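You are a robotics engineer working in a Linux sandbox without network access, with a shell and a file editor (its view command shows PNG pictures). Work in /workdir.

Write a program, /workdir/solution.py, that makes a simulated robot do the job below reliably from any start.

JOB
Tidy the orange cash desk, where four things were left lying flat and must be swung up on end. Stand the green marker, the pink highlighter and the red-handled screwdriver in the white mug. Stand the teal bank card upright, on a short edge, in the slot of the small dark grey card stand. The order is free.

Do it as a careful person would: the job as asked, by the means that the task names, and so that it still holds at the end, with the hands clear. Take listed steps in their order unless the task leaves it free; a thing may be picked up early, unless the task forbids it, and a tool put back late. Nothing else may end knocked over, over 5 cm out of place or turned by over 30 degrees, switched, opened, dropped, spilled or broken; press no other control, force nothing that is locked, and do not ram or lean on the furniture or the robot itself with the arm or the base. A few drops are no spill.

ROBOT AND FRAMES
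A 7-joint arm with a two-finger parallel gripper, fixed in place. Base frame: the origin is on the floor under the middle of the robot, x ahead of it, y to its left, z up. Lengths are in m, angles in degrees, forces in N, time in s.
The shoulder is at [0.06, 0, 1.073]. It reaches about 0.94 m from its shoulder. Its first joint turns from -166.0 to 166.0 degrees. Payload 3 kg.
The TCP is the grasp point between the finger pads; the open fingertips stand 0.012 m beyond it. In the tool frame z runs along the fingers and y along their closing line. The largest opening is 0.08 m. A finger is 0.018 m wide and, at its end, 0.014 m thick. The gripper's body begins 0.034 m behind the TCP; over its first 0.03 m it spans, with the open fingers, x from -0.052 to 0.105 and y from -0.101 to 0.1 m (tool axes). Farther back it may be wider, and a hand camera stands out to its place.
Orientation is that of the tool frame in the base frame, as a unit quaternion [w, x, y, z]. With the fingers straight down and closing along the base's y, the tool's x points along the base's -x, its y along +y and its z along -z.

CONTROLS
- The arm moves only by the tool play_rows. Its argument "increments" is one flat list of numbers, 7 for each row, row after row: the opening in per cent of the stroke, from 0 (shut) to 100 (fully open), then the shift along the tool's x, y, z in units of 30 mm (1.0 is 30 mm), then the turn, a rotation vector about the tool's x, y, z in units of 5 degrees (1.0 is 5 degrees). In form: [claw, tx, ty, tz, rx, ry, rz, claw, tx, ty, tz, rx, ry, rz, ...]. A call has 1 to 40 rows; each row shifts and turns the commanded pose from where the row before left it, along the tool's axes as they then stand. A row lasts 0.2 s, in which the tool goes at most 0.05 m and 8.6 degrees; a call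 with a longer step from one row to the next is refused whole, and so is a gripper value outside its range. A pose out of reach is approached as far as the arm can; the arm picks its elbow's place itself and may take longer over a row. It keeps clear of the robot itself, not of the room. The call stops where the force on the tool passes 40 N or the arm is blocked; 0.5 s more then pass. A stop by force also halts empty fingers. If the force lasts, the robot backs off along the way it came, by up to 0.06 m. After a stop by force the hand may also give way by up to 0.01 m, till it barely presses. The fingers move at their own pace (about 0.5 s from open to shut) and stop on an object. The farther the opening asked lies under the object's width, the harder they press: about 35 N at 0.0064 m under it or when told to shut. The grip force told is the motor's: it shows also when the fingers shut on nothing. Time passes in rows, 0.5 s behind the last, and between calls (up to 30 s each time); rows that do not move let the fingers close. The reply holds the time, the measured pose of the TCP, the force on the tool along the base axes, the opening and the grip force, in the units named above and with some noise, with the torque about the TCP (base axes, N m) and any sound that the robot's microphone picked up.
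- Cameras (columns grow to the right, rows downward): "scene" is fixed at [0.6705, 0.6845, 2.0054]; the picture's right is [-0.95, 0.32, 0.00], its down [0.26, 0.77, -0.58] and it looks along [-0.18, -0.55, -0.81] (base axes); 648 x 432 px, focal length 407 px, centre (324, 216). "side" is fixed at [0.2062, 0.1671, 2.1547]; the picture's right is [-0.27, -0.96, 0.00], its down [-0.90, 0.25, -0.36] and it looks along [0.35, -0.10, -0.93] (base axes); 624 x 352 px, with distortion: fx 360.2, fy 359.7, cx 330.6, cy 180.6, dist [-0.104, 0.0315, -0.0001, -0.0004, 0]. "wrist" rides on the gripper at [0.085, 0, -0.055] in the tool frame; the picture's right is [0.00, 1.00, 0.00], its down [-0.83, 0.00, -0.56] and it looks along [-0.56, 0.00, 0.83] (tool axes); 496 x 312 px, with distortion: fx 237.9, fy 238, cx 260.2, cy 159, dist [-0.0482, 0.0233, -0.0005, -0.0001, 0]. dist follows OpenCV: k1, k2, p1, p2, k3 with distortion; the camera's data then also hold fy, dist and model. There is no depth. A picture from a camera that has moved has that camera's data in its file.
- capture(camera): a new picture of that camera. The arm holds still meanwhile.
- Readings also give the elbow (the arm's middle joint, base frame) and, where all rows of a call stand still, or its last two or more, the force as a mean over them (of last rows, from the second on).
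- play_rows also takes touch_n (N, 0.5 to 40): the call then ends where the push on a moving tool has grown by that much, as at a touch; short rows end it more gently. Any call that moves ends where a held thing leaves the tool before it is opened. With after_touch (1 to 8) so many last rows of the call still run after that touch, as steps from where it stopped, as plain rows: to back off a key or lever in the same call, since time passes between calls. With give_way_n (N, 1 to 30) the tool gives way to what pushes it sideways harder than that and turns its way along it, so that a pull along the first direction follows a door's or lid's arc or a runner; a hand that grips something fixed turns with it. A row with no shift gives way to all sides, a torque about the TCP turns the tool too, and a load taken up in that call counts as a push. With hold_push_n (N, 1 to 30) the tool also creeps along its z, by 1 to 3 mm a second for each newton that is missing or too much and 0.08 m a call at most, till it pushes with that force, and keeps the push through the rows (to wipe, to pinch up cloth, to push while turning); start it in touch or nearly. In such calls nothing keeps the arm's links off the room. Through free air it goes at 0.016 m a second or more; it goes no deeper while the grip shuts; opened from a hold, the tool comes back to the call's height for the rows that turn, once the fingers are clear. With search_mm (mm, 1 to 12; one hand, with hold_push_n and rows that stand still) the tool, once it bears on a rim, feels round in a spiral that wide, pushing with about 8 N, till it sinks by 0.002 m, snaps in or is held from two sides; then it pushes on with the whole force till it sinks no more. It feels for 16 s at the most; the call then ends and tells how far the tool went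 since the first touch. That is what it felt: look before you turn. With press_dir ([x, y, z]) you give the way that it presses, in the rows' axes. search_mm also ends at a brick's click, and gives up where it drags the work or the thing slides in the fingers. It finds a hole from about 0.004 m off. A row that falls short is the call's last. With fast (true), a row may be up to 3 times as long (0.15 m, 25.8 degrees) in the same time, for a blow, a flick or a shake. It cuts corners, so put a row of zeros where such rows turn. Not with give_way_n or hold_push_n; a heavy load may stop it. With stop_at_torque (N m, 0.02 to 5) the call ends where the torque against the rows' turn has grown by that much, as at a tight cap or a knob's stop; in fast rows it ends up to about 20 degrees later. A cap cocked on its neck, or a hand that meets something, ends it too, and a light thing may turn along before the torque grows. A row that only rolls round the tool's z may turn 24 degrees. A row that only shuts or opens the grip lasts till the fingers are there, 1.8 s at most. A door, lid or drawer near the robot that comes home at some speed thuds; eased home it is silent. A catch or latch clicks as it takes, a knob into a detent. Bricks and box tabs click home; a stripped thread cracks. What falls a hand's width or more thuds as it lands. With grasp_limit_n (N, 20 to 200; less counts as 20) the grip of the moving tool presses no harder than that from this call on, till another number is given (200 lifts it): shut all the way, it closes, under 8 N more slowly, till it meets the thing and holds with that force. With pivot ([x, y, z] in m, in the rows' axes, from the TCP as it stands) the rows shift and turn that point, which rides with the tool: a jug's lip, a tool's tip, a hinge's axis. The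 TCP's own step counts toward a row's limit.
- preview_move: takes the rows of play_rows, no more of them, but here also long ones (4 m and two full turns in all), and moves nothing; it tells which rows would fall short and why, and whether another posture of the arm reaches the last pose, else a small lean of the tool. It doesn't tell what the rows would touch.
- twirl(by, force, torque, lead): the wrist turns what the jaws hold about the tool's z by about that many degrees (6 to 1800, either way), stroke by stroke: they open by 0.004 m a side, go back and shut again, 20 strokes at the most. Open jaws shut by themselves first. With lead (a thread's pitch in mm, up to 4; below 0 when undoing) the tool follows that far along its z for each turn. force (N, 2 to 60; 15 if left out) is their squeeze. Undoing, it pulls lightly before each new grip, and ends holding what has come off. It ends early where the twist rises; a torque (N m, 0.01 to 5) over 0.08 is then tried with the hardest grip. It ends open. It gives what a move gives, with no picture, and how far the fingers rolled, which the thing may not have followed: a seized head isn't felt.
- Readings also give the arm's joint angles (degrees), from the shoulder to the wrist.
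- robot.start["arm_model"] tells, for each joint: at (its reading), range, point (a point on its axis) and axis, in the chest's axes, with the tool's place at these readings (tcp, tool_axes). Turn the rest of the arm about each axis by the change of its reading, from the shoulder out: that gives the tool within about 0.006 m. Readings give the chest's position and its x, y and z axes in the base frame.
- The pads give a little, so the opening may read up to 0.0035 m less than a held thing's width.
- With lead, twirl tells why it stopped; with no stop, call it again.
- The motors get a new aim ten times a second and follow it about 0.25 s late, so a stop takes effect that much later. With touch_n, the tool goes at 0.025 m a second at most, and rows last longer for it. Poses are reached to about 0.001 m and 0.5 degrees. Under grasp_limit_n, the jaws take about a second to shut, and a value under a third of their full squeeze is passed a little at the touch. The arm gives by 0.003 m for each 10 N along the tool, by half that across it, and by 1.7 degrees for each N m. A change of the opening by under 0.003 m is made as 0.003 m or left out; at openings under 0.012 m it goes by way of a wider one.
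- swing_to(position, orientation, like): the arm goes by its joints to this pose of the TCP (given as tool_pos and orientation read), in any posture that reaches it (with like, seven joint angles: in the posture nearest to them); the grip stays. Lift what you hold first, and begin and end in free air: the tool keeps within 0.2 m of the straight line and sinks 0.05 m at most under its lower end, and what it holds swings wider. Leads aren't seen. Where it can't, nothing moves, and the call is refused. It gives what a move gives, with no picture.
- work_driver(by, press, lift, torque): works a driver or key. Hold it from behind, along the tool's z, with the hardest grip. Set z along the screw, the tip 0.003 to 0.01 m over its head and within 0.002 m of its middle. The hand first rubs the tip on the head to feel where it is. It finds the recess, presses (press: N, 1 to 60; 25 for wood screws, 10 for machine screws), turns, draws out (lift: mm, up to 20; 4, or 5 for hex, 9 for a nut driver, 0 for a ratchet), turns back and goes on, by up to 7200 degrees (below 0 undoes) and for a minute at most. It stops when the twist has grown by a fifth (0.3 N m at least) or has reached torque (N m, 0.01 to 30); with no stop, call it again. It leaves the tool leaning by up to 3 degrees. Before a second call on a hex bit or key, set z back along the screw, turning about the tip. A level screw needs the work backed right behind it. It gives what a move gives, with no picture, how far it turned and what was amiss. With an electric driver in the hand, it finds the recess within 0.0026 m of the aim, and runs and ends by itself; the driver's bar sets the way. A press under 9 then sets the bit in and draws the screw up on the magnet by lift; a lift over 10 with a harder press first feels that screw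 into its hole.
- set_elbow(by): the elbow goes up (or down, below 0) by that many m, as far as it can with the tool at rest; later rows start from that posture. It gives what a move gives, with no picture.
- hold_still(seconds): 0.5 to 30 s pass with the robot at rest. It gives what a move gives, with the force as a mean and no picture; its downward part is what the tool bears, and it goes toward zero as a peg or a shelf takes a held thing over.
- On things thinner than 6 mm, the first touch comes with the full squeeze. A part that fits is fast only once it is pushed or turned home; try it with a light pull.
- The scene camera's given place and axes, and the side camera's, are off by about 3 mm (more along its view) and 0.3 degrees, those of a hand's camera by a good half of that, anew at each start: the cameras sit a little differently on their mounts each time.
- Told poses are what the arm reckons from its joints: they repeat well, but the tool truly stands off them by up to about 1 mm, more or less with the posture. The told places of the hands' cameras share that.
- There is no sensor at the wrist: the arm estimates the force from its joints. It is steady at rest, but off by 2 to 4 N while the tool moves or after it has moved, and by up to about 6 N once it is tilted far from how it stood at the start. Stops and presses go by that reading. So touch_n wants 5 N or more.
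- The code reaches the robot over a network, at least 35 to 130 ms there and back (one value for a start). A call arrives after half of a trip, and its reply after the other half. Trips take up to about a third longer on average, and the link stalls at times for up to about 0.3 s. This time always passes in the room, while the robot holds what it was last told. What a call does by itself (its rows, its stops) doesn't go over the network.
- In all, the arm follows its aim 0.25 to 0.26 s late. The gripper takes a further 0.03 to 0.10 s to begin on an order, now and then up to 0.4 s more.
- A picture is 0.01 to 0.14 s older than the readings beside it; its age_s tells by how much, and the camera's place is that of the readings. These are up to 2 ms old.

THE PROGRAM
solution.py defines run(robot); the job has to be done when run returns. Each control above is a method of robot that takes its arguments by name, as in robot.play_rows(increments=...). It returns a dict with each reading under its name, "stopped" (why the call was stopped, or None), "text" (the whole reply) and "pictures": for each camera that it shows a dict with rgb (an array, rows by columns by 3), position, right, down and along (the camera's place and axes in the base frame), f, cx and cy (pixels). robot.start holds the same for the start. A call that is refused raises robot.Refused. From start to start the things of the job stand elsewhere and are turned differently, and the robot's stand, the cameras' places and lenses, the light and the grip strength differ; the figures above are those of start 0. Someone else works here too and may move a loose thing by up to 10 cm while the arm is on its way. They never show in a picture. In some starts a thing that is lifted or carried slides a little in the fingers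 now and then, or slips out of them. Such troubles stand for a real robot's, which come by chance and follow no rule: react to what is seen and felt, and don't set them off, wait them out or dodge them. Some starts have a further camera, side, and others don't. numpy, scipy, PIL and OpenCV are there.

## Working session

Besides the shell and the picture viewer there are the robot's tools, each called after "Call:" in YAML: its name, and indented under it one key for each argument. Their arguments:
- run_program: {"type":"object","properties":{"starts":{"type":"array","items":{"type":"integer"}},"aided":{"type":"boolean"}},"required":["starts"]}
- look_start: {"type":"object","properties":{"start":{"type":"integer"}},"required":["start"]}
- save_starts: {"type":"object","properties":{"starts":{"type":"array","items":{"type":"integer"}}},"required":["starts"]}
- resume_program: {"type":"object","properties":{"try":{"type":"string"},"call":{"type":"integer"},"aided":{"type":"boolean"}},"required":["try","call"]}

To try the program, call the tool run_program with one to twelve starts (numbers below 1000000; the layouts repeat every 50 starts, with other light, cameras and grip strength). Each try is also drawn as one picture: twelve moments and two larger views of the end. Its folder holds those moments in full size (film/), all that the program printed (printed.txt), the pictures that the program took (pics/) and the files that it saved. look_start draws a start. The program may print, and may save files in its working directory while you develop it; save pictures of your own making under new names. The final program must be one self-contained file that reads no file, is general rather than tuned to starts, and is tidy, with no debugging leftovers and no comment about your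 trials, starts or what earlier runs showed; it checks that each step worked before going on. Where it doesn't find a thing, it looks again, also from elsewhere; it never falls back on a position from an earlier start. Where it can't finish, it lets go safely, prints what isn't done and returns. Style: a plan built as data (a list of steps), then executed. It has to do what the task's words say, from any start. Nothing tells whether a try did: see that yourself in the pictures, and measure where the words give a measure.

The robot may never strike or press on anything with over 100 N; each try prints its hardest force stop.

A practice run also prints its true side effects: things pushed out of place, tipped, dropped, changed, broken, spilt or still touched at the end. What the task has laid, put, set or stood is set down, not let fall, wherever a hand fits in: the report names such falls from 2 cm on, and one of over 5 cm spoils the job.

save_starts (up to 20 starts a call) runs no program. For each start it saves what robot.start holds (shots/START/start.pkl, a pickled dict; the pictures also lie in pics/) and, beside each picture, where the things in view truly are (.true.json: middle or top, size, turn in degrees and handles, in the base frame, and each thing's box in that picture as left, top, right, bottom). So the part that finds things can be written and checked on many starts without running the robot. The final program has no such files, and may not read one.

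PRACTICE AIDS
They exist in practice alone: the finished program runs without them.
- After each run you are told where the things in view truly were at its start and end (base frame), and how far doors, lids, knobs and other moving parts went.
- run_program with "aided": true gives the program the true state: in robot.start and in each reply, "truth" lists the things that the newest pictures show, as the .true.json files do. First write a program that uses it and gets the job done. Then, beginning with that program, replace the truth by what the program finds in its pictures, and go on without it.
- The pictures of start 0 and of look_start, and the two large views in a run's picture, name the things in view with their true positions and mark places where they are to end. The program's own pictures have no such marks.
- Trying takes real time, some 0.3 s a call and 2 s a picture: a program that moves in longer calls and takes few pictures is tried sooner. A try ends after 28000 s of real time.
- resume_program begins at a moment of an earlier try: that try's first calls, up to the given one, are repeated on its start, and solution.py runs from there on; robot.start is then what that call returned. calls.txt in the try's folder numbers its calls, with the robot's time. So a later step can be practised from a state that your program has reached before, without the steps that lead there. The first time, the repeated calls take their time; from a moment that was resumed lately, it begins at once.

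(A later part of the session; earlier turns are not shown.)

```bash
cd /workdir && cat src/d_arm.py
```

```text
# ---------------------------------------------------------------- moving the arm

class Options(NamedTuple):
    """Ways to go through a chain of poses: the candidate each belongs to, its first and last posture, its cost."""
    index: np.ndarray
    first: np.ndarray
    last: np.ndarray
    cost: np.ndarray


def travel(a, b):
    """The cost of going from one posture to another."""
    return ((a - b) ** 2 * (0.3, 0.2, 0.3, 0.1, 0.12, 0.1, 0.06)).sum(-1)


class Arm:
    """Moves the robot. `hold` is the load's pose in the tool frame; `haven` is a free pose straight back from here."""

    def __init__(self, robot, scene):
        self.robot, self.scene, self.model = robot, scene, Kinematics(robot.start)
        self.opening = STROKE
        self.load = self.hold = None
        self.read(robot.start)
        self.haven = self.tool

    def read(self, reply, aim=None):
        """Takes in the readings. Rows go on from the pose that was aimed at, or else from the measured one."""
        self.tool = Pose(np.array(reply["tool_pos"]), Rotation.from_quat(np.roll(reply["orientation"], -1)).as_matrix())
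        self.q = np.radians(reply["joint angles"])
        self.width, self.squeeze, self.stopped = reply["gripper_width"], reply["grasp_force"], reply.get("stopped")
        if "left the tool" in (self.stopped or "") or (self.load in STICKS and self.width < 0.003):
            self.load = None
        arrived = aim is not None and not self.stopped and norm(self.tool.p - aim.p) < 0.004 and self.tool.angle_to(aim) < 0.04
        self.aim = aim if arrived else self.tool
        return arrived

    def follow(self, path, pace=0.02, **guards):
        """Goes along (pose, opening) pairs, by `pace` metres a row at most, and tells whether it arrived."""
        rows, here = [], self.aim
        for goal, self.opening in path:
            start = here
            count = int(np.ceil(max(norm(goal.p - start.p) / pace, start.angle_to(goal) / min(0.13, 15 * pace), 1e-9)))
            for share in np.arange(1, count + 1) / count:
                there = start.towards(goal, share)
                step = here.inverse().then(there)
                spin = Rotation.from_matrix(step.R).as_rotvec(degrees=True)
                rows.append([100 * self.opening / STROKE, *step.p / 0.03, *spin / 5])
                here = there
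        for first in range(0, len(rows), 40):
            reply = self.robot.play_rows(increments=np.ravel(rows[first:first + 40]).tolist(), **guards)
            if reply["stopped"]:
                break
        return self.read(reply, here)

    def move(self, *poses, pace=0.02, **guards):
        if not self.follow([(pose, self.opening) for pose in poses], pace, **guards):
            raise Setback(f"the hand did not get where it should ({self.stopped or 'it fell short'})")

    def feel(self, *poses, pace=0.003):
        """Goes slowly through the poses and tells whether it touched something on the way."""
        self.follow([(pose, self.opening) for pose in poses], pace, touch_n=5.5)
        return bool(self.stopped)

    def grip(self, opening):
        self.follow([(self.aim, opening)])

    def settle(self, pose, point):
        """Brings a point of the tool exactly to its place in the pose, and gives the shift of the aim that took."""
        shift = np.zeros(3)
        for _ in range(4):
            self.move(pose.moved(shift + 0.003 * UP), pose.moved(shift), pace=0.003)
            miss = flat(pose.place(point) - self.tool.place(point))[0]
            if norm(miss) < 0.0005:
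                break
            shift += 0.8 * miss
        return shift + 0.2 * miss

    def drag(self, press, stop):
        """Bears lightly on the desk from one pose to the other, and lifts off again."""
        self.follow([(self.aim, self.opening)] * 4, hold_push_n=5)
        self.aim = press
        self.follow([(stop, self.opening)], 0.003, hold_push_n=5)
        self.aim = self.tool
        self.follow([(self.tool.moved(0.012 * UP), self.opening)], 0.004)
        self.aim = self.tool
        self.haven = self.tool.moved(0.05 * UP)
        self.follow([(self.haven, self.opening)], 0.01)

    def take(self, thing, hold):
        self.load, self.hold = thing, hold
        del self.scene[thing]

    def release(self, opening):
        self.scene[self.load], self.load = self.tool.then(self.hold), None
        self.grip(opening)

    def hand_room(self, tools):
        """How far the hand and its load keep from everything at these poses."""
        solids = self.scene.solids()
        least = gap(solids, tools.place(hand_points(self.opening)))
        if self.load:
            centres, radius = self.load.balls()
            least = np.minimum(least, gap(solids + MAST, tools.then(self.hold).place(centres), radius))
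        return least

    def clearance(self, q):
        return np.minimum(self.model.link_gap(q, self.scene.solids()), self.hand_room(self.model.forward(q)[0]))

    def options(self, chain, usable, tries=1):
        """Postures for the usable candidates of a chain of batched poses, which the tool passes in straight moves."""
        index = np.repeat(np.flatnonzero(usable), tries)
        q = self.model.seeds(chain[0].p[index])
        q[RANDOM.random(len(q)) < 0.2] = self.q
        solids, first, cost = self.scene.solids(), None, np.zeros(len(q))
        for poses in chain:
            after, ok = self.model.inverse(poses.pick(index), q)
            room = self.model.link_gap(after, solids)
            ok &= room > 0.012
            if first is None:
                first = after
            else:
                ok &= np.abs(after - q).max(1, initial=0) < 0.7
            cost = np.maximum(cost, self.model.strain(after) + 30 * np.maximum(0, 0.04 - room))
            index, q, first, cost = index[ok], after[ok], first[ok], cost[ok]
        return Options(index, first, q, cost)

    def choose(self, chain, cost, tries=1, purpose="get there"):
        """The cheapest candidate that the arm can go through, and the posture in which it begins."""
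        found = self.options(chain, np.isfinite(cost), tries)
        if not len(found.index):
            raise Setback(f"found no way to {purpose}")
        best = np.argmin(found.cost + cost[found.index] + travel(found.first, self.q))
        return found.index[best], found.first[best]

    def route(self, goal):
        """Postures that lead to the goal through free air, with any load kept over the desk as far as can be."""
        shares = np.linspace(0, 1, 5)[:, None]
        straight = self.q + shares * (goal - self.q)
        count = 4 * int(2 + np.abs(goal - self.q).max() * 1.5) + 1
        blend = np.maximum(0, 1 - 4 * np.abs(np.linspace(0, 1, count)[:, None] - shares.T))
        ends = self.clearance(np.array([self.q, goal]))
        places = self.model.forward(np.array([self.q, goal]))[0].p

        def bent(bends):
            return np.clip(straight + np.pad(bends.reshape(-1, 3, 7), ((0, 0), (1, 1), (0, 0))),
                           np.minimum(self.model.low, straight), np.maximum(self.model.high, straight))

        def judge(bends):
            q = (blend @ bent(bends)).reshape(-1, 7)
            track = self.model.forward(q)[0].p.reshape(-1, count, 3)
            wanted = np.minimum(0.05, (ends + 0.2 * norm(track[:, :, None] - places)).min(2))
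            lack = (wanted - self.clearance(q).reshape(-1, count)).max(1)
            cost = 150 * np.maximum(0, lack) + norm(np.diff(track, axis=1)).sum(1) + 0.03 * (bends ** 2).sum(1)
            if self.load:
                cost += 4 * np.maximum(0, 0.1 - self.scene.inland(track)).mean(1) + track[..., 2].mean(1)
            return cost, lack

        best = np.zeros((1, 21))
        cost, lack = judge(best)
        for attempt, spread in enumerate((0.3, 0.2, 0.1, 0.5, 0.3, 0.2, 0.1, 0.5, 0.3, 0.1)):
            if lack[0] < 0.008 and (attempt >= 3 or count < 16 or not self.load):
                break
            bends = RANDOM.normal(size=(30, 1, 7)) * [[0.75], [1], [0.75]] + 0.3 * RANDOM.normal(size=(30, 3, 7))
            trials = np.vstack([best, best + spread * RANDOM.random((30, 1)) * bends.reshape(30, 21)])
            costs, lacks = judge(trials)
            best, lack = trials[[costs.argmin()]], lacks[[costs.argmin()]]
        if lack[0] > 0.02:
            raise Setback("found no free way for the arm")
        knots = bent(best)[0]
        return knots[1:] if best.any() else knots[-1:]

    def swing(self, goal):
        """Goes by the joints to a posture, in strokes of 45 degrees at most."""
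        start = self.q
        for knot in self.route(goal):
            strokes = int(np.abs(knot - start).max() / np.radians(45)) + 1
            for q in np.linspace(start, knot, strokes + 1)[1:]:
                aim = self.model.forward(q)[0].pick(0)
                reply = self.robot.swing_to(position=aim.p.tolist(), like=np.degrees(q).tolist(),
                                            orientation=np.roll(Rotation.from_matrix(aim.R).as_quat(), 1).tolist())
                arrived = self.read(reply, aim)
                self.haven = self.aim
                if not arrived:
                    raise Setback(f"the arm did not finish its swing ({self.stopped or 'it fell short'})")
            start = knot
```

```bash
cd /workdir && cat src/e_vision.py
```

```text
# ---------------------------------------------------------------- finding things in pictures

def ramp(value, zero, one):
    return np.clip((value - zero) / (one - zero), 0, 1)


def colour_maps(rgb):
    """How much each pixel looks like each colour. "cool" is whatever lacks the desk's warmth."""
    rgb = cv2.GaussianBlur(rgb.astype(np.float32), (0, 0), 0.5)
    logs = np.log(rgb + 12)
    red, blue = logs[..., 0] - logs[..., 1], logs[..., 2] - logs[..., 1]
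    cool = ramp(blue, -0.65, -0.1)
    plain = ramp(np.hypot(red, blue), 0.5, 0.3)
    return {"orange": ramp(blue, -0.2, -0.5) * ramp(red, 0.05, 0.15),
            "green": ramp(red, -0.05, -0.25) * ramp(blue - 0.15 * red, -0.02, -0.12),
            "teal": ramp(red, -0.12, -0.4) * ramp(np.abs(blue), 0.24, 0.14),
            "pink": ramp(red + blue, 0.05, 0.25) * ramp(red, 0.03, 0.1) * ramp(red, 0.65, 0.5) * ramp(rgb[..., 0], 70, 100),
            "red": ramp(red + 0.7 * blue, 0.2, 0.45) * ramp(red, 0.45, 0.6),
            "cool": cool,
            "dark": cool * ramp(rgb.max(-1), 170, 120) * ramp(blue - np.abs(red + 0.1), -0.4, -0.2),
            "pale": plain * ramp(rgb.mean(-1), 90, 140),
            "shade": -4 * logs.mean(-1),
            "black": -logs.mean(-1),
            "unlit": -logs[..., 0]}


class View:
    """A picture with its camera's geometry, and with the parts that the robot hides left out."""

    def __init__(self, picture, robot_parts):
        self.camera = Pose(np.array(picture["position"]), np.array([picture[key] for key in ("right", "down", "along")]).T)
        self.focal = np.array([picture["f"], picture.get("fy", picture["f"])])
        self.centre = np.array([picture["cx"], picture["cy"]]) - 0.5
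        self.lens = picture.get("dist", np.zeros(5))
        self.maps = colour_maps(np.asarray(picture["rgb"]))
        free = np.pad(np.ones(np.subtract(self.maps["cool"].shape, 4), np.float32), 2)
        for points in robot_parts:
            ahead = points[self.camera.local(points)[:, 2] > 0.02]
            if len(ahead) == len(points):
                cv2.fillConvexPoly(free, cv2.convexHull(self.pixels(ahead).astype(np.int32)), 0)
        self.maps["free"] = free

    def pixels(self, points):
        local = self.camera.local(points)
        x, y = np.moveaxis(local[..., :2] / np.maximum(local[..., 2:], 1e-3), -1, 0)
        r2 = np.minimum(x * x + y * y, 2.0)
        k1, k2, p1, p2, k3 = self.lens
        gain = 1 + r2 * (k1 + r2 * (k2 + r2 * k3)) + 2 * np.clip(p1 * y + p2 * x, -0.1, 0.1)
        return np.stack([x * gain + p2 * r2, y * gain + p1 * r2], -1) * self.focal + self.centre

    def sample(self, colour, pixels):
        table = np.clip(pixels, -9, 9999).astype(np.float32).reshape(-1, *pixels.shape[-2:])
        return cv2.remap(self.maps[colour], table, None, cv2.INTER_LINEAR).reshape(pixels.shape[:-1])

    def match(self, thing, poses, hidden=None):
        """For each pose, how well the picture shows the thing there, and which share of the thing is in sight."""
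        score = seen = 0.0
        for marks in thing.marks(poses, self.camera.p):
            pixels = self.pixels(marks.points)
            if marks.outward is None:
                free, value = self.sample("free", pixels), 2 * self.sample(marks.colour, pixels) - 1
            else:
                step = self.pixels(marks.points + marks.outward) - pixels
                pair = pixels + np.multiply.outer([-1, 1], step + 0.7 * unit(step))
                free = self.sample("free", pair).min(0)
                value = np.clip(np.subtract(*self.sample(marks.colour, pair)), -1, 1)
            free = (free > 0.99) & (True if hidden is None else ~hidden(marks.points, self.camera.p))
            score, seen = score + marks.weight * (free * value).mean(-1), seen + marks.weight * free.mean(-1)
        return score, seen


class Sighting(NamedTuple):
    pose: Pose
    score: float


def on_desk(pose, changes):
    """The pose slid along the desk and turned about the upright."""
    return Pose(pose.p + changes * (1, 1, 0), turn(UP, changes[:, 2]) @ pose.R)


def shifted(pose, changes):
    """The pose moved along as many of its own axes as there are changes."""
    return Pose(pose.p + changes @ pose.R.T[:changes.shape[1]], np.tile(pose.R, (len(changes), 1, 1)))


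def fit(thing, views, pose, spread, vary=on_desk, hidden=None):
    """The pose near the given one that matches the views best, with its score in the view that shows it best."""
    mean, spread = np.zeros(len(spread)), np.array(spread)
    for _ in range(11):
        changes = mean + spread * RANDOM.normal(size=(70, len(mean)))
        changes[0] = mean
        poses = vary(pose, changes)
        best = changes[np.argsort(-sum(view.match(thing, poses, hidden)[0] for view in views))[:8]]
        mean, spread = best[:4].mean(0), 0.7 * best.std(0) + 0.3 * spread
    poses = vary(pose, mean[None])
    matches = [view.match(thing, poses, hidden) for view in views]
    return Sighting(poses.pick(0), max(score[0] / max(seen[0], 0.25 if hidden else 0.6) for score, seen in matches))


def best_of(thing, views, poses, spread, **how):
    """Fits the thing from the few poses of a batch that match best, and gives the best fit."""
    def total(batch):
        return sum(view.match(thing, batch, how.get("hidden"))[0] for view in views)

    scores = np.concatenate([total(poses.pick(slice(i, i + 500))) for i in range(0, len(poses.p), 500)])
    fits = []
    for _ in range(4):
        start = poses.pick(scores.argmax())
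        fits.append(fit(thing, views, start, spread, **how))
        scores[(norm(poses.p - start.p) < 3 * spread[0]) & (np.abs(poses.R - start.R).max((1, 2)) < 0.6)] = -np.inf
    return max(fits, key=lambda sighting: total(sighting.pose.pick(None))[0])


def search_desk(views, shoulder):
    count = 3000
    yaws = RANDOM.uniform(-np.pi / 2, np.pi / 2, count)
    ahead, aside = RANDOM.uniform((0.1, -0.6), (0.7, 0.6), (count, 2)).T[..., None]
    poses = DESK.resting(shoulder + ahead * heading(yaws) + aside * heading(yaws + np.pi / 2), yaws)
    return fit(DESK, views, best_of(DESK, views, poses, (0.05, 0.05, 0.1)).pose, (0.01, 0.01, 0.02))


def search(thing, views, scene):
    """Looks for a resting thing wherever on the desk its colour shows."""
    plain = thing.colour in ("cool", "dark")
    spots = scene[DESK].place(DESK.spots(0.012) if plain else DESK.spots(0.005) * 1.15 - 0.045 * X)
    if plain:
        spots = spots[gap(scene.solids(but=[thing, DESK, CARD, *STICKS]), spots[:, None]) > 0.01]
    spots += (thing.height + thing.rest_axes[2] @ thing.anchor) * UP
    pixels = [view.pixels(spots) for view in views]
    free = np.array([view.sample("free", at) for view, at in zip(views, pixels)])
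    shown = np.array([view.sample(thing.colour, at) for view, at in zip(views, pixels)])
    share = (free * shown).sum(0) / (free.sum(0) + 0.2)
    spots = np.repeat(spots[np.argsort(-share)[:np.clip((share > 0.25).sum(), 1, 5000 // thing.turns)]], thing.turns, 0)
    poses = thing.resting(spots, (np.arange(len(spots)) + RANDOM.random(len(spots))) * 2 * np.pi / thing.turns)
    return best_of(thing, views, poses.moved(-flat(poses.R @ thing.anchor)), (0.007, 0.007, 2 / thing.turns))


def search_slot(view, stand):
    changes = RANDOM.normal(size=(1500, 3)) * (0.003, 0.003, 0.03)
    return best_of(SLOT, [view], on_desk(stand, changes), (0.001, 0.001, 0.015))


def search_in_mug(stick, views, mug, expected):
    """Looks for a stick that stands in the mug. It is placed by where it meets the floor and passes the rim."""
    def within(offsets):
        return offsets * np.minimum(1, (MUG_BORE - stick.radius) / np.maximum(norm(offsets), 1e-9))[:, None]

    def leaning(head, crossings):
        foot, rim = (np.pad(within(part), ((0, 0), (0, 1))) for part in (crossings[:, :2], crossings[:, 2:]))
        axis = unit(rim - foot + (MUG_RIM - MUG_FLOOR) * UP)
        return Pose(flat(mug.p) + foot + MUG_FLOOR * UP + stick.length / 2 * axis, axes_from(head * axis, X))

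    def vary(pose, changes):
        axis = pose.R[:, 2]
        crossings = [(pose.p + axis * (level - pose.p[2]) / axis[2] - mug.p)[:2] for level in (MUG_FLOOR, MUG_RIM)]
        return leaning(np.sign(axis[2]), np.ravel(crossings) + changes)

    def hidden(points, eye):
        at_rim = points + (eye - points) * (MUG_RIM - points[..., 2:]) / (eye[2] - points[..., 2:])
        return (points[..., 2] < MUG_RIM) & (norm(flat(at_rim - mug.p)) > MUG_BORE)

    count, spread = 3000, (0.003, 0.003, 0.003, 0.003)
    poses = leaning(RANDOM.choice((-1, 1), (count, 1)), RANDOM.normal(size=(count, 4)) * (0.015, 0.015, 0.04, 0.04))
    found = best_of(stick, views, poses, spread, vary=vary, hidden=hidden)
    if expected is None:
        return found
    near = fit(stick, views, expected, spread, vary, hidden)
    return near if near.score > 0.85 * found.score else found


def robot_parts(model, q, tool, opening):
    """Sets of points whose hulls cover the robot: the fingers first, then the hand, the links and the mast."""
    hand = tool.place(hand_points(opening))
    _, points, axes = model.forward(q)
    centres, radii = model.link_balls(points, axes)
    ball = unit(grid((-1, 0.01, 1), (-1, 0, 1), (-1, 0, 1)))
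    links = [centre + radius * ball for centre, radius in zip(centres[0], radii)]
    posts = [np.vstack([end + post.radius * ball for end in post.pose.place([post.half, np.negative(post.half)])])
             for post in MAST + [rod(model.shoulder - 0.35 * UP, model.shoulder, 0.1)]]
    return [hand[:40:2], hand[1:40:2], hand[40:-12], hand[-12:], *links, *posts]


class Eyes:
    """Takes the pictures, moving the hand camera where needed, and keeps the scene up to date."""

    def __init__(self, robot, arm, scene):
        self.robot, self.arm, self.scene = robot, arm, scene
        self.fixed_cameras = [name for name in robot.start["pictures"] if name != "wrist"]
        self.mount_error = np.zeros(3)

    def view(self, camera="wrist"):
        arm = self.arm
        parts = robot_parts(arm.model, arm.q, arm.tool, arm.width)[:2 if camera == "wrist" else None]
        if arm.load in STICKS:
            corners = grid((-1, 1), (-1, 1), (-1, 1)) * (arm.load.radius, arm.load.radius, arm.load.length / 2)
            parts.append(arm.tool.then(arm.hold).place(corners))
        view = View(self.robot.capture(camera=camera)["pictures"][camera], parts)
        if camera == "wrist":
            view.camera = view.camera.moved(-arm.tool.R @ self.mount_error)
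        return view

    def fixed_views(self):
        return [self.view(camera) for camera in self.fixed_cameras]

    def calibrate(self):
        """Learns from the open fingers how the hand camera sits on its mount."""
        self.arm.grip(STROKE)
        pads = fit(PADS, [self.view()], self.arm.tool, (0.002, 0.002, 0.002), shifted)
        if pads.score > PADS.sure:
            self.mount_error += self.arm.tool.local(pads.pose.p)

    def look_at(self, target, distance=0.25, along=-UP):
        """A view of the target from the hand camera, as nearly along the given direction as the arm allows."""
        arm, count = self.arm, 300
        sight = unit(unit(along) + RANDOM.normal(size=(count, 3)) * (0.8, 0.8, 0) * RANDOM.random((count, 1)))
        away = distance * RANDOM.uniform(1, 1.5, (count, 1))
        past_load = turn(X, 0.3 * (arm.load in STICKS))
        axes = axes_from(sight, heading(RANDOM.uniform(-np.pi, np.pi, count))) @ past_load @ turn(Y, CAMERA_TILT - 0.17)
        tools = Pose(target - away * sight - axes @ CAMERA_AT, axes)
        cost = 2 * norm(sight - unit(along)) ** 2 + 4 * away[:, 0]
        arm.swing(arm.choose([tools], np.where(arm.hand_room(tools) > 0.045, cost, np.inf), 2, "take a look")[1])
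        return self.view()

    def sweep(self, views=()):
        """Views that cover the whole desk. The hand stays high, as it is not known what stands there."""
        views, close = [*views, *self.fixed_views()], []
        known = self.scene.get(DESK)
        desk = known or search_desk(views, self.arm.model.shoulder).pose
        try:
            for spot in grid((0, -0.31, 0.31), (0.15, 0.42), [0])[:, [1, 0, 2]]:
                patch = desk.place(spot + grid((-0.13, 0, 0.13), (-0.14, 0, 0.14), (0, 0.08)))
                if np.mean(sum(view.sample("free", view.pixels(patch)) for view in close) > 0) < 0.95:
                    self.scene[DESK] = desk.moved(0.15 * UP)
                    close.append(self.look_at(desk.place(spot)[0], 0.42))
                    desk = known or search_desk(views + close, self.arm.model.shoulder).pose
        finally:
            self.scene[DESK] = desk
        return views + close

    def survey(self):
        self.scene.clear()
        views = self.sweep([self.view()])
        for thing in (TERMINAL, MUG, STAND, SIGN, CARD, *STICKS):
            sighting = search(thing, views, self.scene)
            if sighting.score > thing.sure:
                self.scene[thing] = sighting.pose

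    def moved_things(self, things, views):
        """Those of the resting things that the views show in another place, which is then noted."""
        moved = []
        for thing in things:
            here = fit(thing, views, self.scene[thing], (0.003, 0.003, 0.02))
            if here.score < thing.sure or norm(here.pose.p - self.scene[thing].p) > 0.015:
                there = search(thing, views, self.scene)
                if there.score > thing.sure + 0.05 and 0.015 < norm(there.pose.p - self.scene[thing].p) < 0.15:
                    self.scene[thing] = there.pose
                    moved.append(thing)
        return moved

    def find(self, thing):
        """Measures a resting thing from near by and gives that view. If it is gone, the search widens."""
        for gather in (None, self.fixed_views, self.sweep):
            if gather:
                guess = search(thing, gather(), self.scene)
                if guess.score > 0.7 * thing.sure:
                    self.scene[thing] = guess.pose
            for _ in range(2 if thing in self.scene else 0):
                expected = self.scene[thing]
                view = self.look_at(expected.place(thing.anchor * (thing is MUG))[0])
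                sighting = search(thing, [view], self.scene)
                if sighting.score < thing.sure:
                    break
                self.scene[thing] = sighting.pose
                if norm(sighting.pose.p - expected.p) < 0.04:
                    return view
        self.scene.pop(thing, None)
        raise Setback(f"cannot see the {thing.name}")

    def confirm(self, thing):
        """A last look from just above a lying thing."""
        expected = self.scene[thing]
        sighting = fit(thing, [self.view()], expected, (0.003, 0.003, 0.03))
        across, _, along = np.abs(expected.local(sighting.pose.p))
        if sighting.score < 0.8 * thing.sure or across > 0.004 or along > 0.012 or expected.angle_to(sighting.pose) > 0.1:
            raise Setback(f"the {thing.name} is no longer where it was")

    def look_into_mug(self, sticks):
        """Measures the mug from two sides, and notes which of these sticks stand in it, and how."""
        scene, views = self.scene, [self.find(MUG)]
        first = unit(scene[MUG].p - views[0].camera.p)
        aside = np.cross(UP, unit(flat(scene[MUG].p - self.arm.model.shoulder)))
        views.append(self.look_at(scene[MUG].p + MUG_HEIGHT * UP, along=first - np.copysign(0.6, first @ aside) * aside))
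        scene[MUG] = fit(MUG, views, scene[MUG], (0.002, 0.002, 1.0)).pose
        for stick in sticks:
            sighting = search_in_mug(stick, views, scene[MUG], scene.get(stick) if stick in scene.standing else None)
            if sighting.score > stick.sure_in_mug:
                scene[stick] = sighting.pose
                scene.standing.add(stick)
            elif stick in scene.standing:
                scene.standing.remove(stick)
                del scene[stick]

    def measure_edge(self, view):
        """Corrects the desk's place by its edge near the card, if that is in the view."""
        desk = self.scene[DESK]
        inward, along, _ = desk.local(self.scene[CARD].p)
        edge = fit(DESK_EDGE, [view], desk.moved(along * desk.R[:, 1]), (0.004,), shifted)
        if edge.score > DESK_EDGE.sure:
            self.scene[DESK] = desk.moved(desk.local(edge.pose.p)[0] * desk.R[:, 0])
        elif inward < 0.07:
            raise Setback("cannot see the desk's edge")

    def look_at_slot(self):
        """Looks at the stand from its side and notes whether the card stands in it."""
        stand = self.scene[STAND]
        upright = Pose(stand.p + (STAND_BASE + CARD_LENGTH / 2) * UP, stand.R)
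        across = stand.R[:, 1] * np.sign(stand.R[:, 1] @ (stand.p - self.arm.model.shoulder))
        view = self.look_at(upright.p, along=across - UP)
        sighting = fit(CARD, [view], upright, (0.002, 0.002, 0.02), hidden=lambda points, _: points[..., 2] < SLOT_TOP + 0.004)
        if sighting.score > CARD.sure and norm(sighting.pose.p - upright.p) < 0.012:
            self.scene[CARD] = upright
            self.scene.standing.add(CARD)
        else:
            self.scene.pop(CARD, None)
            self.scene.standing.discard(CARD)
```

```bash
cd /workdir && cat src/f_sticks.py src/g_card.py
```

```text
# ---------------------------------------------------------------- planning for the pens and the screwdriver

def stick_opening(stick):
    return 2 * stick.radius + 0.012


def lying_grasps(scene, stick, head, tilt, inset, roll):
    """Tool poses on a lying stick, `inset` from its head and tilted back over it; below zero the camera trails."""
    pose = scene[stick]
    down = -head[:, None] * unit(flat(pose.R[:, 2]))
    side, lean = np.where(tilt < 0, -1, 1)[:, None], np.abs(tilt)[:, None]
    axes = axes_from(np.sin(lean) * down - np.cos(lean) * UP, side * down)
    axes = Rotation.from_rotvec(roll[:, None] * down).as_matrix() @ axes
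    centred = Pose(pose.p - (stick.length / 2 - inset[:, None]) * down, axes)
    raising = np.cross(axes[..., 1], down)
    lowest = centred.place(hand_points(stick_opening(stick))[:40])[..., 2].min(1, keepdims=True)
    return centred.moved(raising / raising[:, 2:] * (pose.p[2] - stick.radius + 0.0012 - lowest))


def grasp_options(arm, scene, stick, grasps, tries):
    """The ways to come down on the grasps from above, with their costs."""
    points = grasps.place(hand_points(stick_opening(stick)))
    room = np.minimum(gap(scene.solids(but=[stick]), points[:, 40:]) - 0.003,
                      gap(scene.solids(but=[stick, DESK, CARD]), points[:, :40]))
    found = arm.options([grasps.moved(0.06 * UP), grasps], room > 0.001, tries)
    cost = found.cost + 0.3 * travel(found.first, arm.q) + 150 * np.maximum(0, 0.009 - room[found.index])
    return found._replace(cost=cost)


def mug_seats(arm, scene, stick, holds):
    """Chains of tool poses, one for each hold, that stand a stick in the mug leaning to the rim, and their costs."""
    count, centre = len(holds.p), flat(scene[MUG].p)
    outward = heading(RANDOM.uniform(-np.pi, np.pi, count))
    offset = RANDOM.uniform(0.006, 0.013, (count, 1)) + 0.004 * (stick is SCREWDRIVER)
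    axis = unit((MUG_BORE - stick.radius - 0.004 - offset) * outward + (MUG_RIM - MUG_FLOOR) * UP)
    standing = Pose(centre + offset * outward + MUG_FLOOR * UP + stick.length / 2 * axis,
                    axes_from(np.sign(holds.inverse().p[:, 2:]) * axis, heading(RANDOM.uniform(-np.pi, np.pi, count))))
    seats = standing.then(holds.inverse())
    above = seats.moved((MUG_RIM - MUG_FLOOR + (0.075 if scene.standing & set(STICKS) else 0.035)) * UP)
    clear = seats.ahead(-0.04).moved(0.03 * UP)

    points, solids = hand_points(stick_opening(stick)), scene.solids(but=[stick])
    fellows = [solid for other in scene.standing for solid in other.solids(scene[other])]
    room = np.minimum.reduce([gap(solids, seats.place(points[40:])), gap(fellows, seats.place(points[:40])),
                              gap(solids, seats.place(points[:40])) + 0.015, gap(solids, clear.place(points))])
    centres, radius = stick.balls()
    spacing = np.minimum.reduce([gap(fellows, standing.place(centres) + rise * UP, radius) for rise in (0, 0.05, 0.1)])
    # The first ones lean away from the robot, which leaves the near side for the hand with the next.
    behind = outward @ unit(centre - flat(arm.model.shoulder))
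    tidy = np.abs(behind - 0.5) * (len(scene.standing & set(STICKS)) < len(STICKS) - 1)
    cost = 60 * np.maximum(0, 0.025 - room) + 150 * np.maximum(0, 0.004 - spacing) + tidy
    return [above, seats, clear], np.where((room > 0.006) & (spacing > -0.008), cost, np.inf)


def plan_pick(arm, scene, stick):
    """A grasp near one end from which the stick can be stood in the mug, and the posture above it; or nothing."""
    deepest = stick.length - (MUG_RIM - MUG_FLOOR) - 0.021
    kinds = grid(stick.heads, np.radians([-30, -20, -10, -1, 1, 10, 20, 30, 38, 45]),
                 np.unique(np.minimum([0.014, 0.02, 0.026], deepest)), [0])
    grasps = lying_grasps(scene, stick, *kinds.T)
    picks = grasp_options(arm, scene, stick, grasps, 12)
    if not len(picks.index):
        return None
    kind = RANDOM.choice(np.unique(picks.index), 3000)
    chain, seat_cost = mug_seats(arm, scene, stick, grasps.inverse().then(scene[stick]).pick(kind))
    seat_cost -= 20 * np.minimum(kinds[kind, 2], 0.02)
    facing = (chain[1].R[..., 2] * unit(flat(chain[1].p - arm.model.shoulder))).sum(1) > -0.1
    places = arm.options(chain, np.isfinite(seat_cost) & facing)
    total = picks.cost[:, None] + places.cost + seat_cost[places.index] + travel(picks.first[:, None], places.first)
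    total[picks.index[:, None] != kind[places.index]] = np.inf
    if not np.isfinite(total).any():
        return None
    best = total.min(1).argmin()
    return grasps.pick(picks.index[best]), picks.first[best]


def plan_any_pick(arm, scene, stick):
    """A grasp anywhere on the stick's thick part, good enough to lay it elsewhere, and the posture above it."""
    kinds = grid((-1, 1), np.radians([-30, -15, -1, 1, 15, 30, 40, 50]), np.arange(0.008, stick.length, 0.012),
                 np.radians([-8, 0, 8]))
    along = kinds[:, 0] * (stick.length / 2 - kinds[:, 2])
    thick = stick.bands[stick.bands[:, 2] > 0.005, :2]
    kinds = kinds[(along > thick.min() + 0.006) & (along < thick.max() - 0.006)]
    grasps = lying_grasps(scene, stick, *kinds.T)
    picks = grasp_options(arm, scene, stick, grasps, 4)
    if not len(picks.index):
        raise Setback(f"found no way to grasp the {stick.name}")
    best = np.argmin(picks.cost + 5 * np.abs(kinds[picks.index, 3]) + 5 * norm(grasps.p[picks.index] - scene[stick].p))
    return grasps.pick(picks.index[best]), picks.first[best]


def plan_laying(arm, scene):
    """A tool pose that lays the held stick where it is easy to take, and the posture above it."""
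    stick, count = arm.load, 1200
    spots = scene[DESK].place(RANDOM.uniform((0.08, 0.1 - DESK_WIDTH / 2, 0), (0.45, DESK_WIDTH / 2 - 0.1, 0), (count, 3)))
    lying = stick.resting(spots, RANDOM.uniform(-np.pi, np.pi, count))
    upward = arm.hold.R.T @ np.cross(arm.hold.R[:, 2], Y) * -np.sign(arm.hold.R[0, 2])
    lying = Pose(lying.p, axes_from(lying.R[..., 2], UP) @ axes_from(UP, upward).T)
    tools, others = lying.then(arm.hold.inverse()), scene.solids(but=[DESK])
    space = gap(others, lying.place(stick.balls()[0]))
    outward = flat(spots - arm.model.shoulder)
    cost = (20 * np.maximum(0, 0.12 - space) + 4 * np.abs(norm(outward) - 0.56)
            + stick.heads[0] * (lying.R[..., 2] * unit(outward)).sum(1))
    usable = (space > 0.03) & (gap(others, tools.place(hand_points(stick_opening(stick)))) > 0.015)
    best, posture = arm.choose([tools.moved(0.06 * UP), tools], np.where(usable, cost, np.inf), 2, f"lay the {stick.name} down")
    return tools.pick(best), posture


# ---------------------------------------------------------------- planning for the card

OVERHANG = 0.029
DRAG_OPENING = 0.014
SCOOP_DEPTH = 0.022
CARD_HOLD = 0.065


def lying_cards(centres, yaws):
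    return Pose(flat(centres) + (DESK_TOP + 0.0005) * UP, axes_from(heading(yaws), heading(yaws + np.pi / 2)))


def facing_inward(scene, card):
    """The same lying card with its z away from the desk's near edge."""
    inward = bearing(scene[DESK].R[:, 0])
    return lying_cards(card.p, inward + wrap(bearing(card.R[:, 2]) - inward, np.pi))


def scoop_opening(pitch):
    """An opening that lets the upper fingertip pass over the card."""
    return (0.013 + SCOOP_DEPTH * np.sin(pitch)) / np.cos(pitch)


def scoop_pose(cards, pitch, side, raised, opening):
    """The pitched tool with its lower pad under the card's free end, which is raised about the other end."""
    pitch, side, raised, opening = (np.asarray(value)[..., None] for value in (pitch, side, raised, opening))
    inward = cards.R[..., 2]
    along, normal = np.cos(pitch) * inward - np.sin(pitch) * UP, np.sin(pitch) * inward + np.cos(pitch) * UP
    free_end = cards.p + CARD_LENGTH * ((0.5 - np.cos(raised)) * inward + np.sin(raised) * UP)
    return Pose(free_end + opening / 2 * normal + (SCOOP_DEPTH - FINGERTIP) * along, axes_from(along, side * cards.R[..., 0]))


def scoop_chain(cards, pitch, side):
    """The tool before the card, round its free end, with that end raised, and with the card taken in over the desk."""
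    under, raised = scoop_pose(cards, pitch, side, -0.035, scoop_opening(pitch)), scoop_pose(cards, pitch, side, pitch, 0)
    return [under.moved(-0.04 * cards.R[..., 2]), under, raised, raised.moved(0.06 * cards.R[..., 2] + 0.05 * UP)]


def plan_scoop(arm, scene, cards, cost):
    """Of these cards lying over the edge, the best to scoop, with the pitch, the camera's side and the posture."""
    index, pitch, side = grid(np.arange(len(cost)), np.radians([24, 30, 36, 42, 48]), (-1, 1)).T
    index = index.astype(int)
    chain = scoop_chain(cards.pick(index), pitch, side)
    points, solids = hand_points(0.04), scene.solids(but=[CARD])
    room = np.minimum.reduce([gap(solids, poses.place(points[40:])) for poses in chain])
    outline = cards.pick(index).place(grid((-0.027, 0, 0.027), [0.005], np.linspace(-0.04, 0.09, 6)))
    free = (room > 0.007) & (gap(scene.solids(but=[CARD, DESK]), outline) > 0.005)
    cost = np.where(free, cost[index] + 4 * (pitch - 0.4) ** 2 + 50 * np.maximum(0, 0.02 - room), np.inf)
    best, posture = arm.choose(chain, cost, 1 + 1200 // max(30, free.sum()), "scoop up the card")
    return cards.pick(index[best]), pitch[best], side[best], posture


def scoop_site(arm, scene):
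    """Where the card should lie, part way over the desk's near edge, in the desk's frame."""
    desk = scene[DESK]
    now = desk.local(scene[CARD].p)[1]
    along, yaw = grid(now + np.arange(-30, 31) * 0.025, np.radians([-20, -10, 0, 10, 20])).T
    cost = np.where(np.abs(along) < DESK_WIDTH / 2 - 0.08, 2 * np.abs(along - now) + np.abs(yaw), np.inf)
    places = np.outer(along, Y) + (CARD_LENGTH / 2 - OVERHANG) * X
    cards = lying_cards(desk.place(places), bearing(desk.R[:, 0]) + yaw)
    return desk.inverse().then(plan_scoop(arm, scene, cards.pick(np.isfinite(cost)), cost[np.isfinite(cost)])[0])


def plan_drag(arm, scene, site):
    """Tool poses that slide the card under the fingertips to the site, or a good part of the way, and the posture."""
    card, others = facing_inward(scene, scene[CARD]), scene.solids(but=[CARD, DESK])
    start, goal = (np.append(pose.p, bearing(pose.R[:, 2])) for pose in (card, site))
    goal[3] = start[3] + wrap(goal[3] - start[3])
    outline = grid(np.linspace(-0.5, 0.5, 4) * CARD_WIDTH, [0.005], np.linspace(-0.5, 0.5, 5) * CARD_LENGTH)
    least = min(0.004, gap(others, card.place(outline)) - 0.001)

    def slide(a, b, steps):
        states = a + np.linspace(0, 1, steps)[:, None, None] * (b - a)
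        return lying_cards(states[..., :3], states[..., 3])

    def length(a, b):
        blocked = gap(others, slide(a, b, 12).place(outline)).min(0) < least
        return norm((b - a) * (1, 1, 0, 0.06)), blocked

    count = 700
    share = RANDOM.uniform(0.2, 1, (count, 1))
    stops = start + share * (goal - start) + RANDOM.normal(size=(count, 4)) * (0.1, 0.1, 0, 0.3) * RANDOM.random((count, 1))
    stops[:150] = goal
    (first, blocked), (rest, barred) = length(start, stops), length(stops, goal)
    cost = 4 * (first + 1.5 * rest) + 1.5 * (rest > 0) + 2 * barred
    usable = ~blocked & ((rest == 0) | ((scene.inland(stops[:, :3]) > 0.04) & (first > 0.03)))

    tilt, yaw = RANDOM.uniform(-0.3, 0.5, count), RANDOM.uniform(-np.pi, np.pi, count)
    axes = axes_from(-UP, heading(start[3] + yaw)) @ turn(Y, tilt)
    tip = np.stack([-FINGER_HALF_WIDTH * np.sign(tilt), 0 * tilt, FINGERTIP + 0 * tilt], 1)
    press = Pose(card.p + 0.006 * card.R[:, 2] - (axes @ tip[..., None])[..., 0], axes)
    tools = slide(start, stops, 7).then(card.inverse().then(press))
    room = gap(others, tools.place(hand_points(DRAG_OPENING))).min(0)
    cost += 2 * tilt ** 2 + 0.3 * np.sin(yaw) ** 2 + 60 * np.maximum(0, 0.015 - room)
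    chain = [press.moved(0.06 * UP), press, tools.pick(2), tools.pick(4), tools.pick(6)]
    best, posture = arm.choose(chain, np.where(usable & (room > 0.005), cost, np.inf), 3, "slide the card")
    return press.pick(best), tools.pick((6, best)), posture


def upright_tool(place, yaw):
    """The tool pointing down, holding an upright card whose lower edge has its middle at this place."""
    return Pose(place + CARD_HOLD * UP, axes_from(-UP, heading(yaw)))


def plan_squaring(arm, scene):
    """A free spot near the stand where the card can be stood on the desk, turned as it will go into the slot."""
    stand, count = scene[STAND], 300
    yaw = bearing(stand.R[:, 0]) + np.pi * RANDOM.integers(2, size=count)
    spots = stand.p + RANDOM.uniform(0.05, 0.25, (count, 1)) * heading(RANDOM.uniform(-np.pi, np.pi, count))
    tools, others = upright_tool(spots, yaw), scene.solids(but=[DESK])
    bare = gap(others, tools.place(grid(np.linspace(-0.09, 0.04, 6), [0], [CARD_HOLD - 0.005])))
    free = (gap(others, tools.place(hand_points(0.02))) > 0.02) & (bare > 0.02) & (scene.inland(spots) > 0.07)
    cost = 4 * norm(spots - stand.p) + 20 * np.maximum(0, 0.04 - bare) + 10 * np.maximum(0, 0.11 - scene.inland(spots))
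    over_slot = upright_tool(np.tile(flat(stand.p) + (SLOT_TOP + 0.01) * UP, (count, 1)), yaw)
    chain = [tools.moved(0.06 * UP), tools, over_slot]
    best, posture = arm.choose(chain, np.where(free, cost, np.inf), 6, "bring the card to its stand")
    return tools.pick(best), posture


def corner_first(slot, hold):
    """Tool poses that dip the card's camera-side corner into the slot, run it to the slot's end and right the card."""
    corner = hold.then(Pose(np.array([CARD_WIDTH / 2, 0, CARD_LENGTH / 2]), np.eye(3)))
    end = SLOT_LENGTH / 2
    stages = ((end - 0.007, -0.004, 10), (end - 0.007, 0.004, 10), (end - 0.0003, 0.004, 10), (end - 0.0003, 0.007, 2), (end - 0.001, 0.009, 0))
    return [slot.then(Pose(np.array([x, 0, depth]), turn(Y, -np.radians(tilt)))).then(corner.inverse())
            for x, depth, tilt in stages]
```

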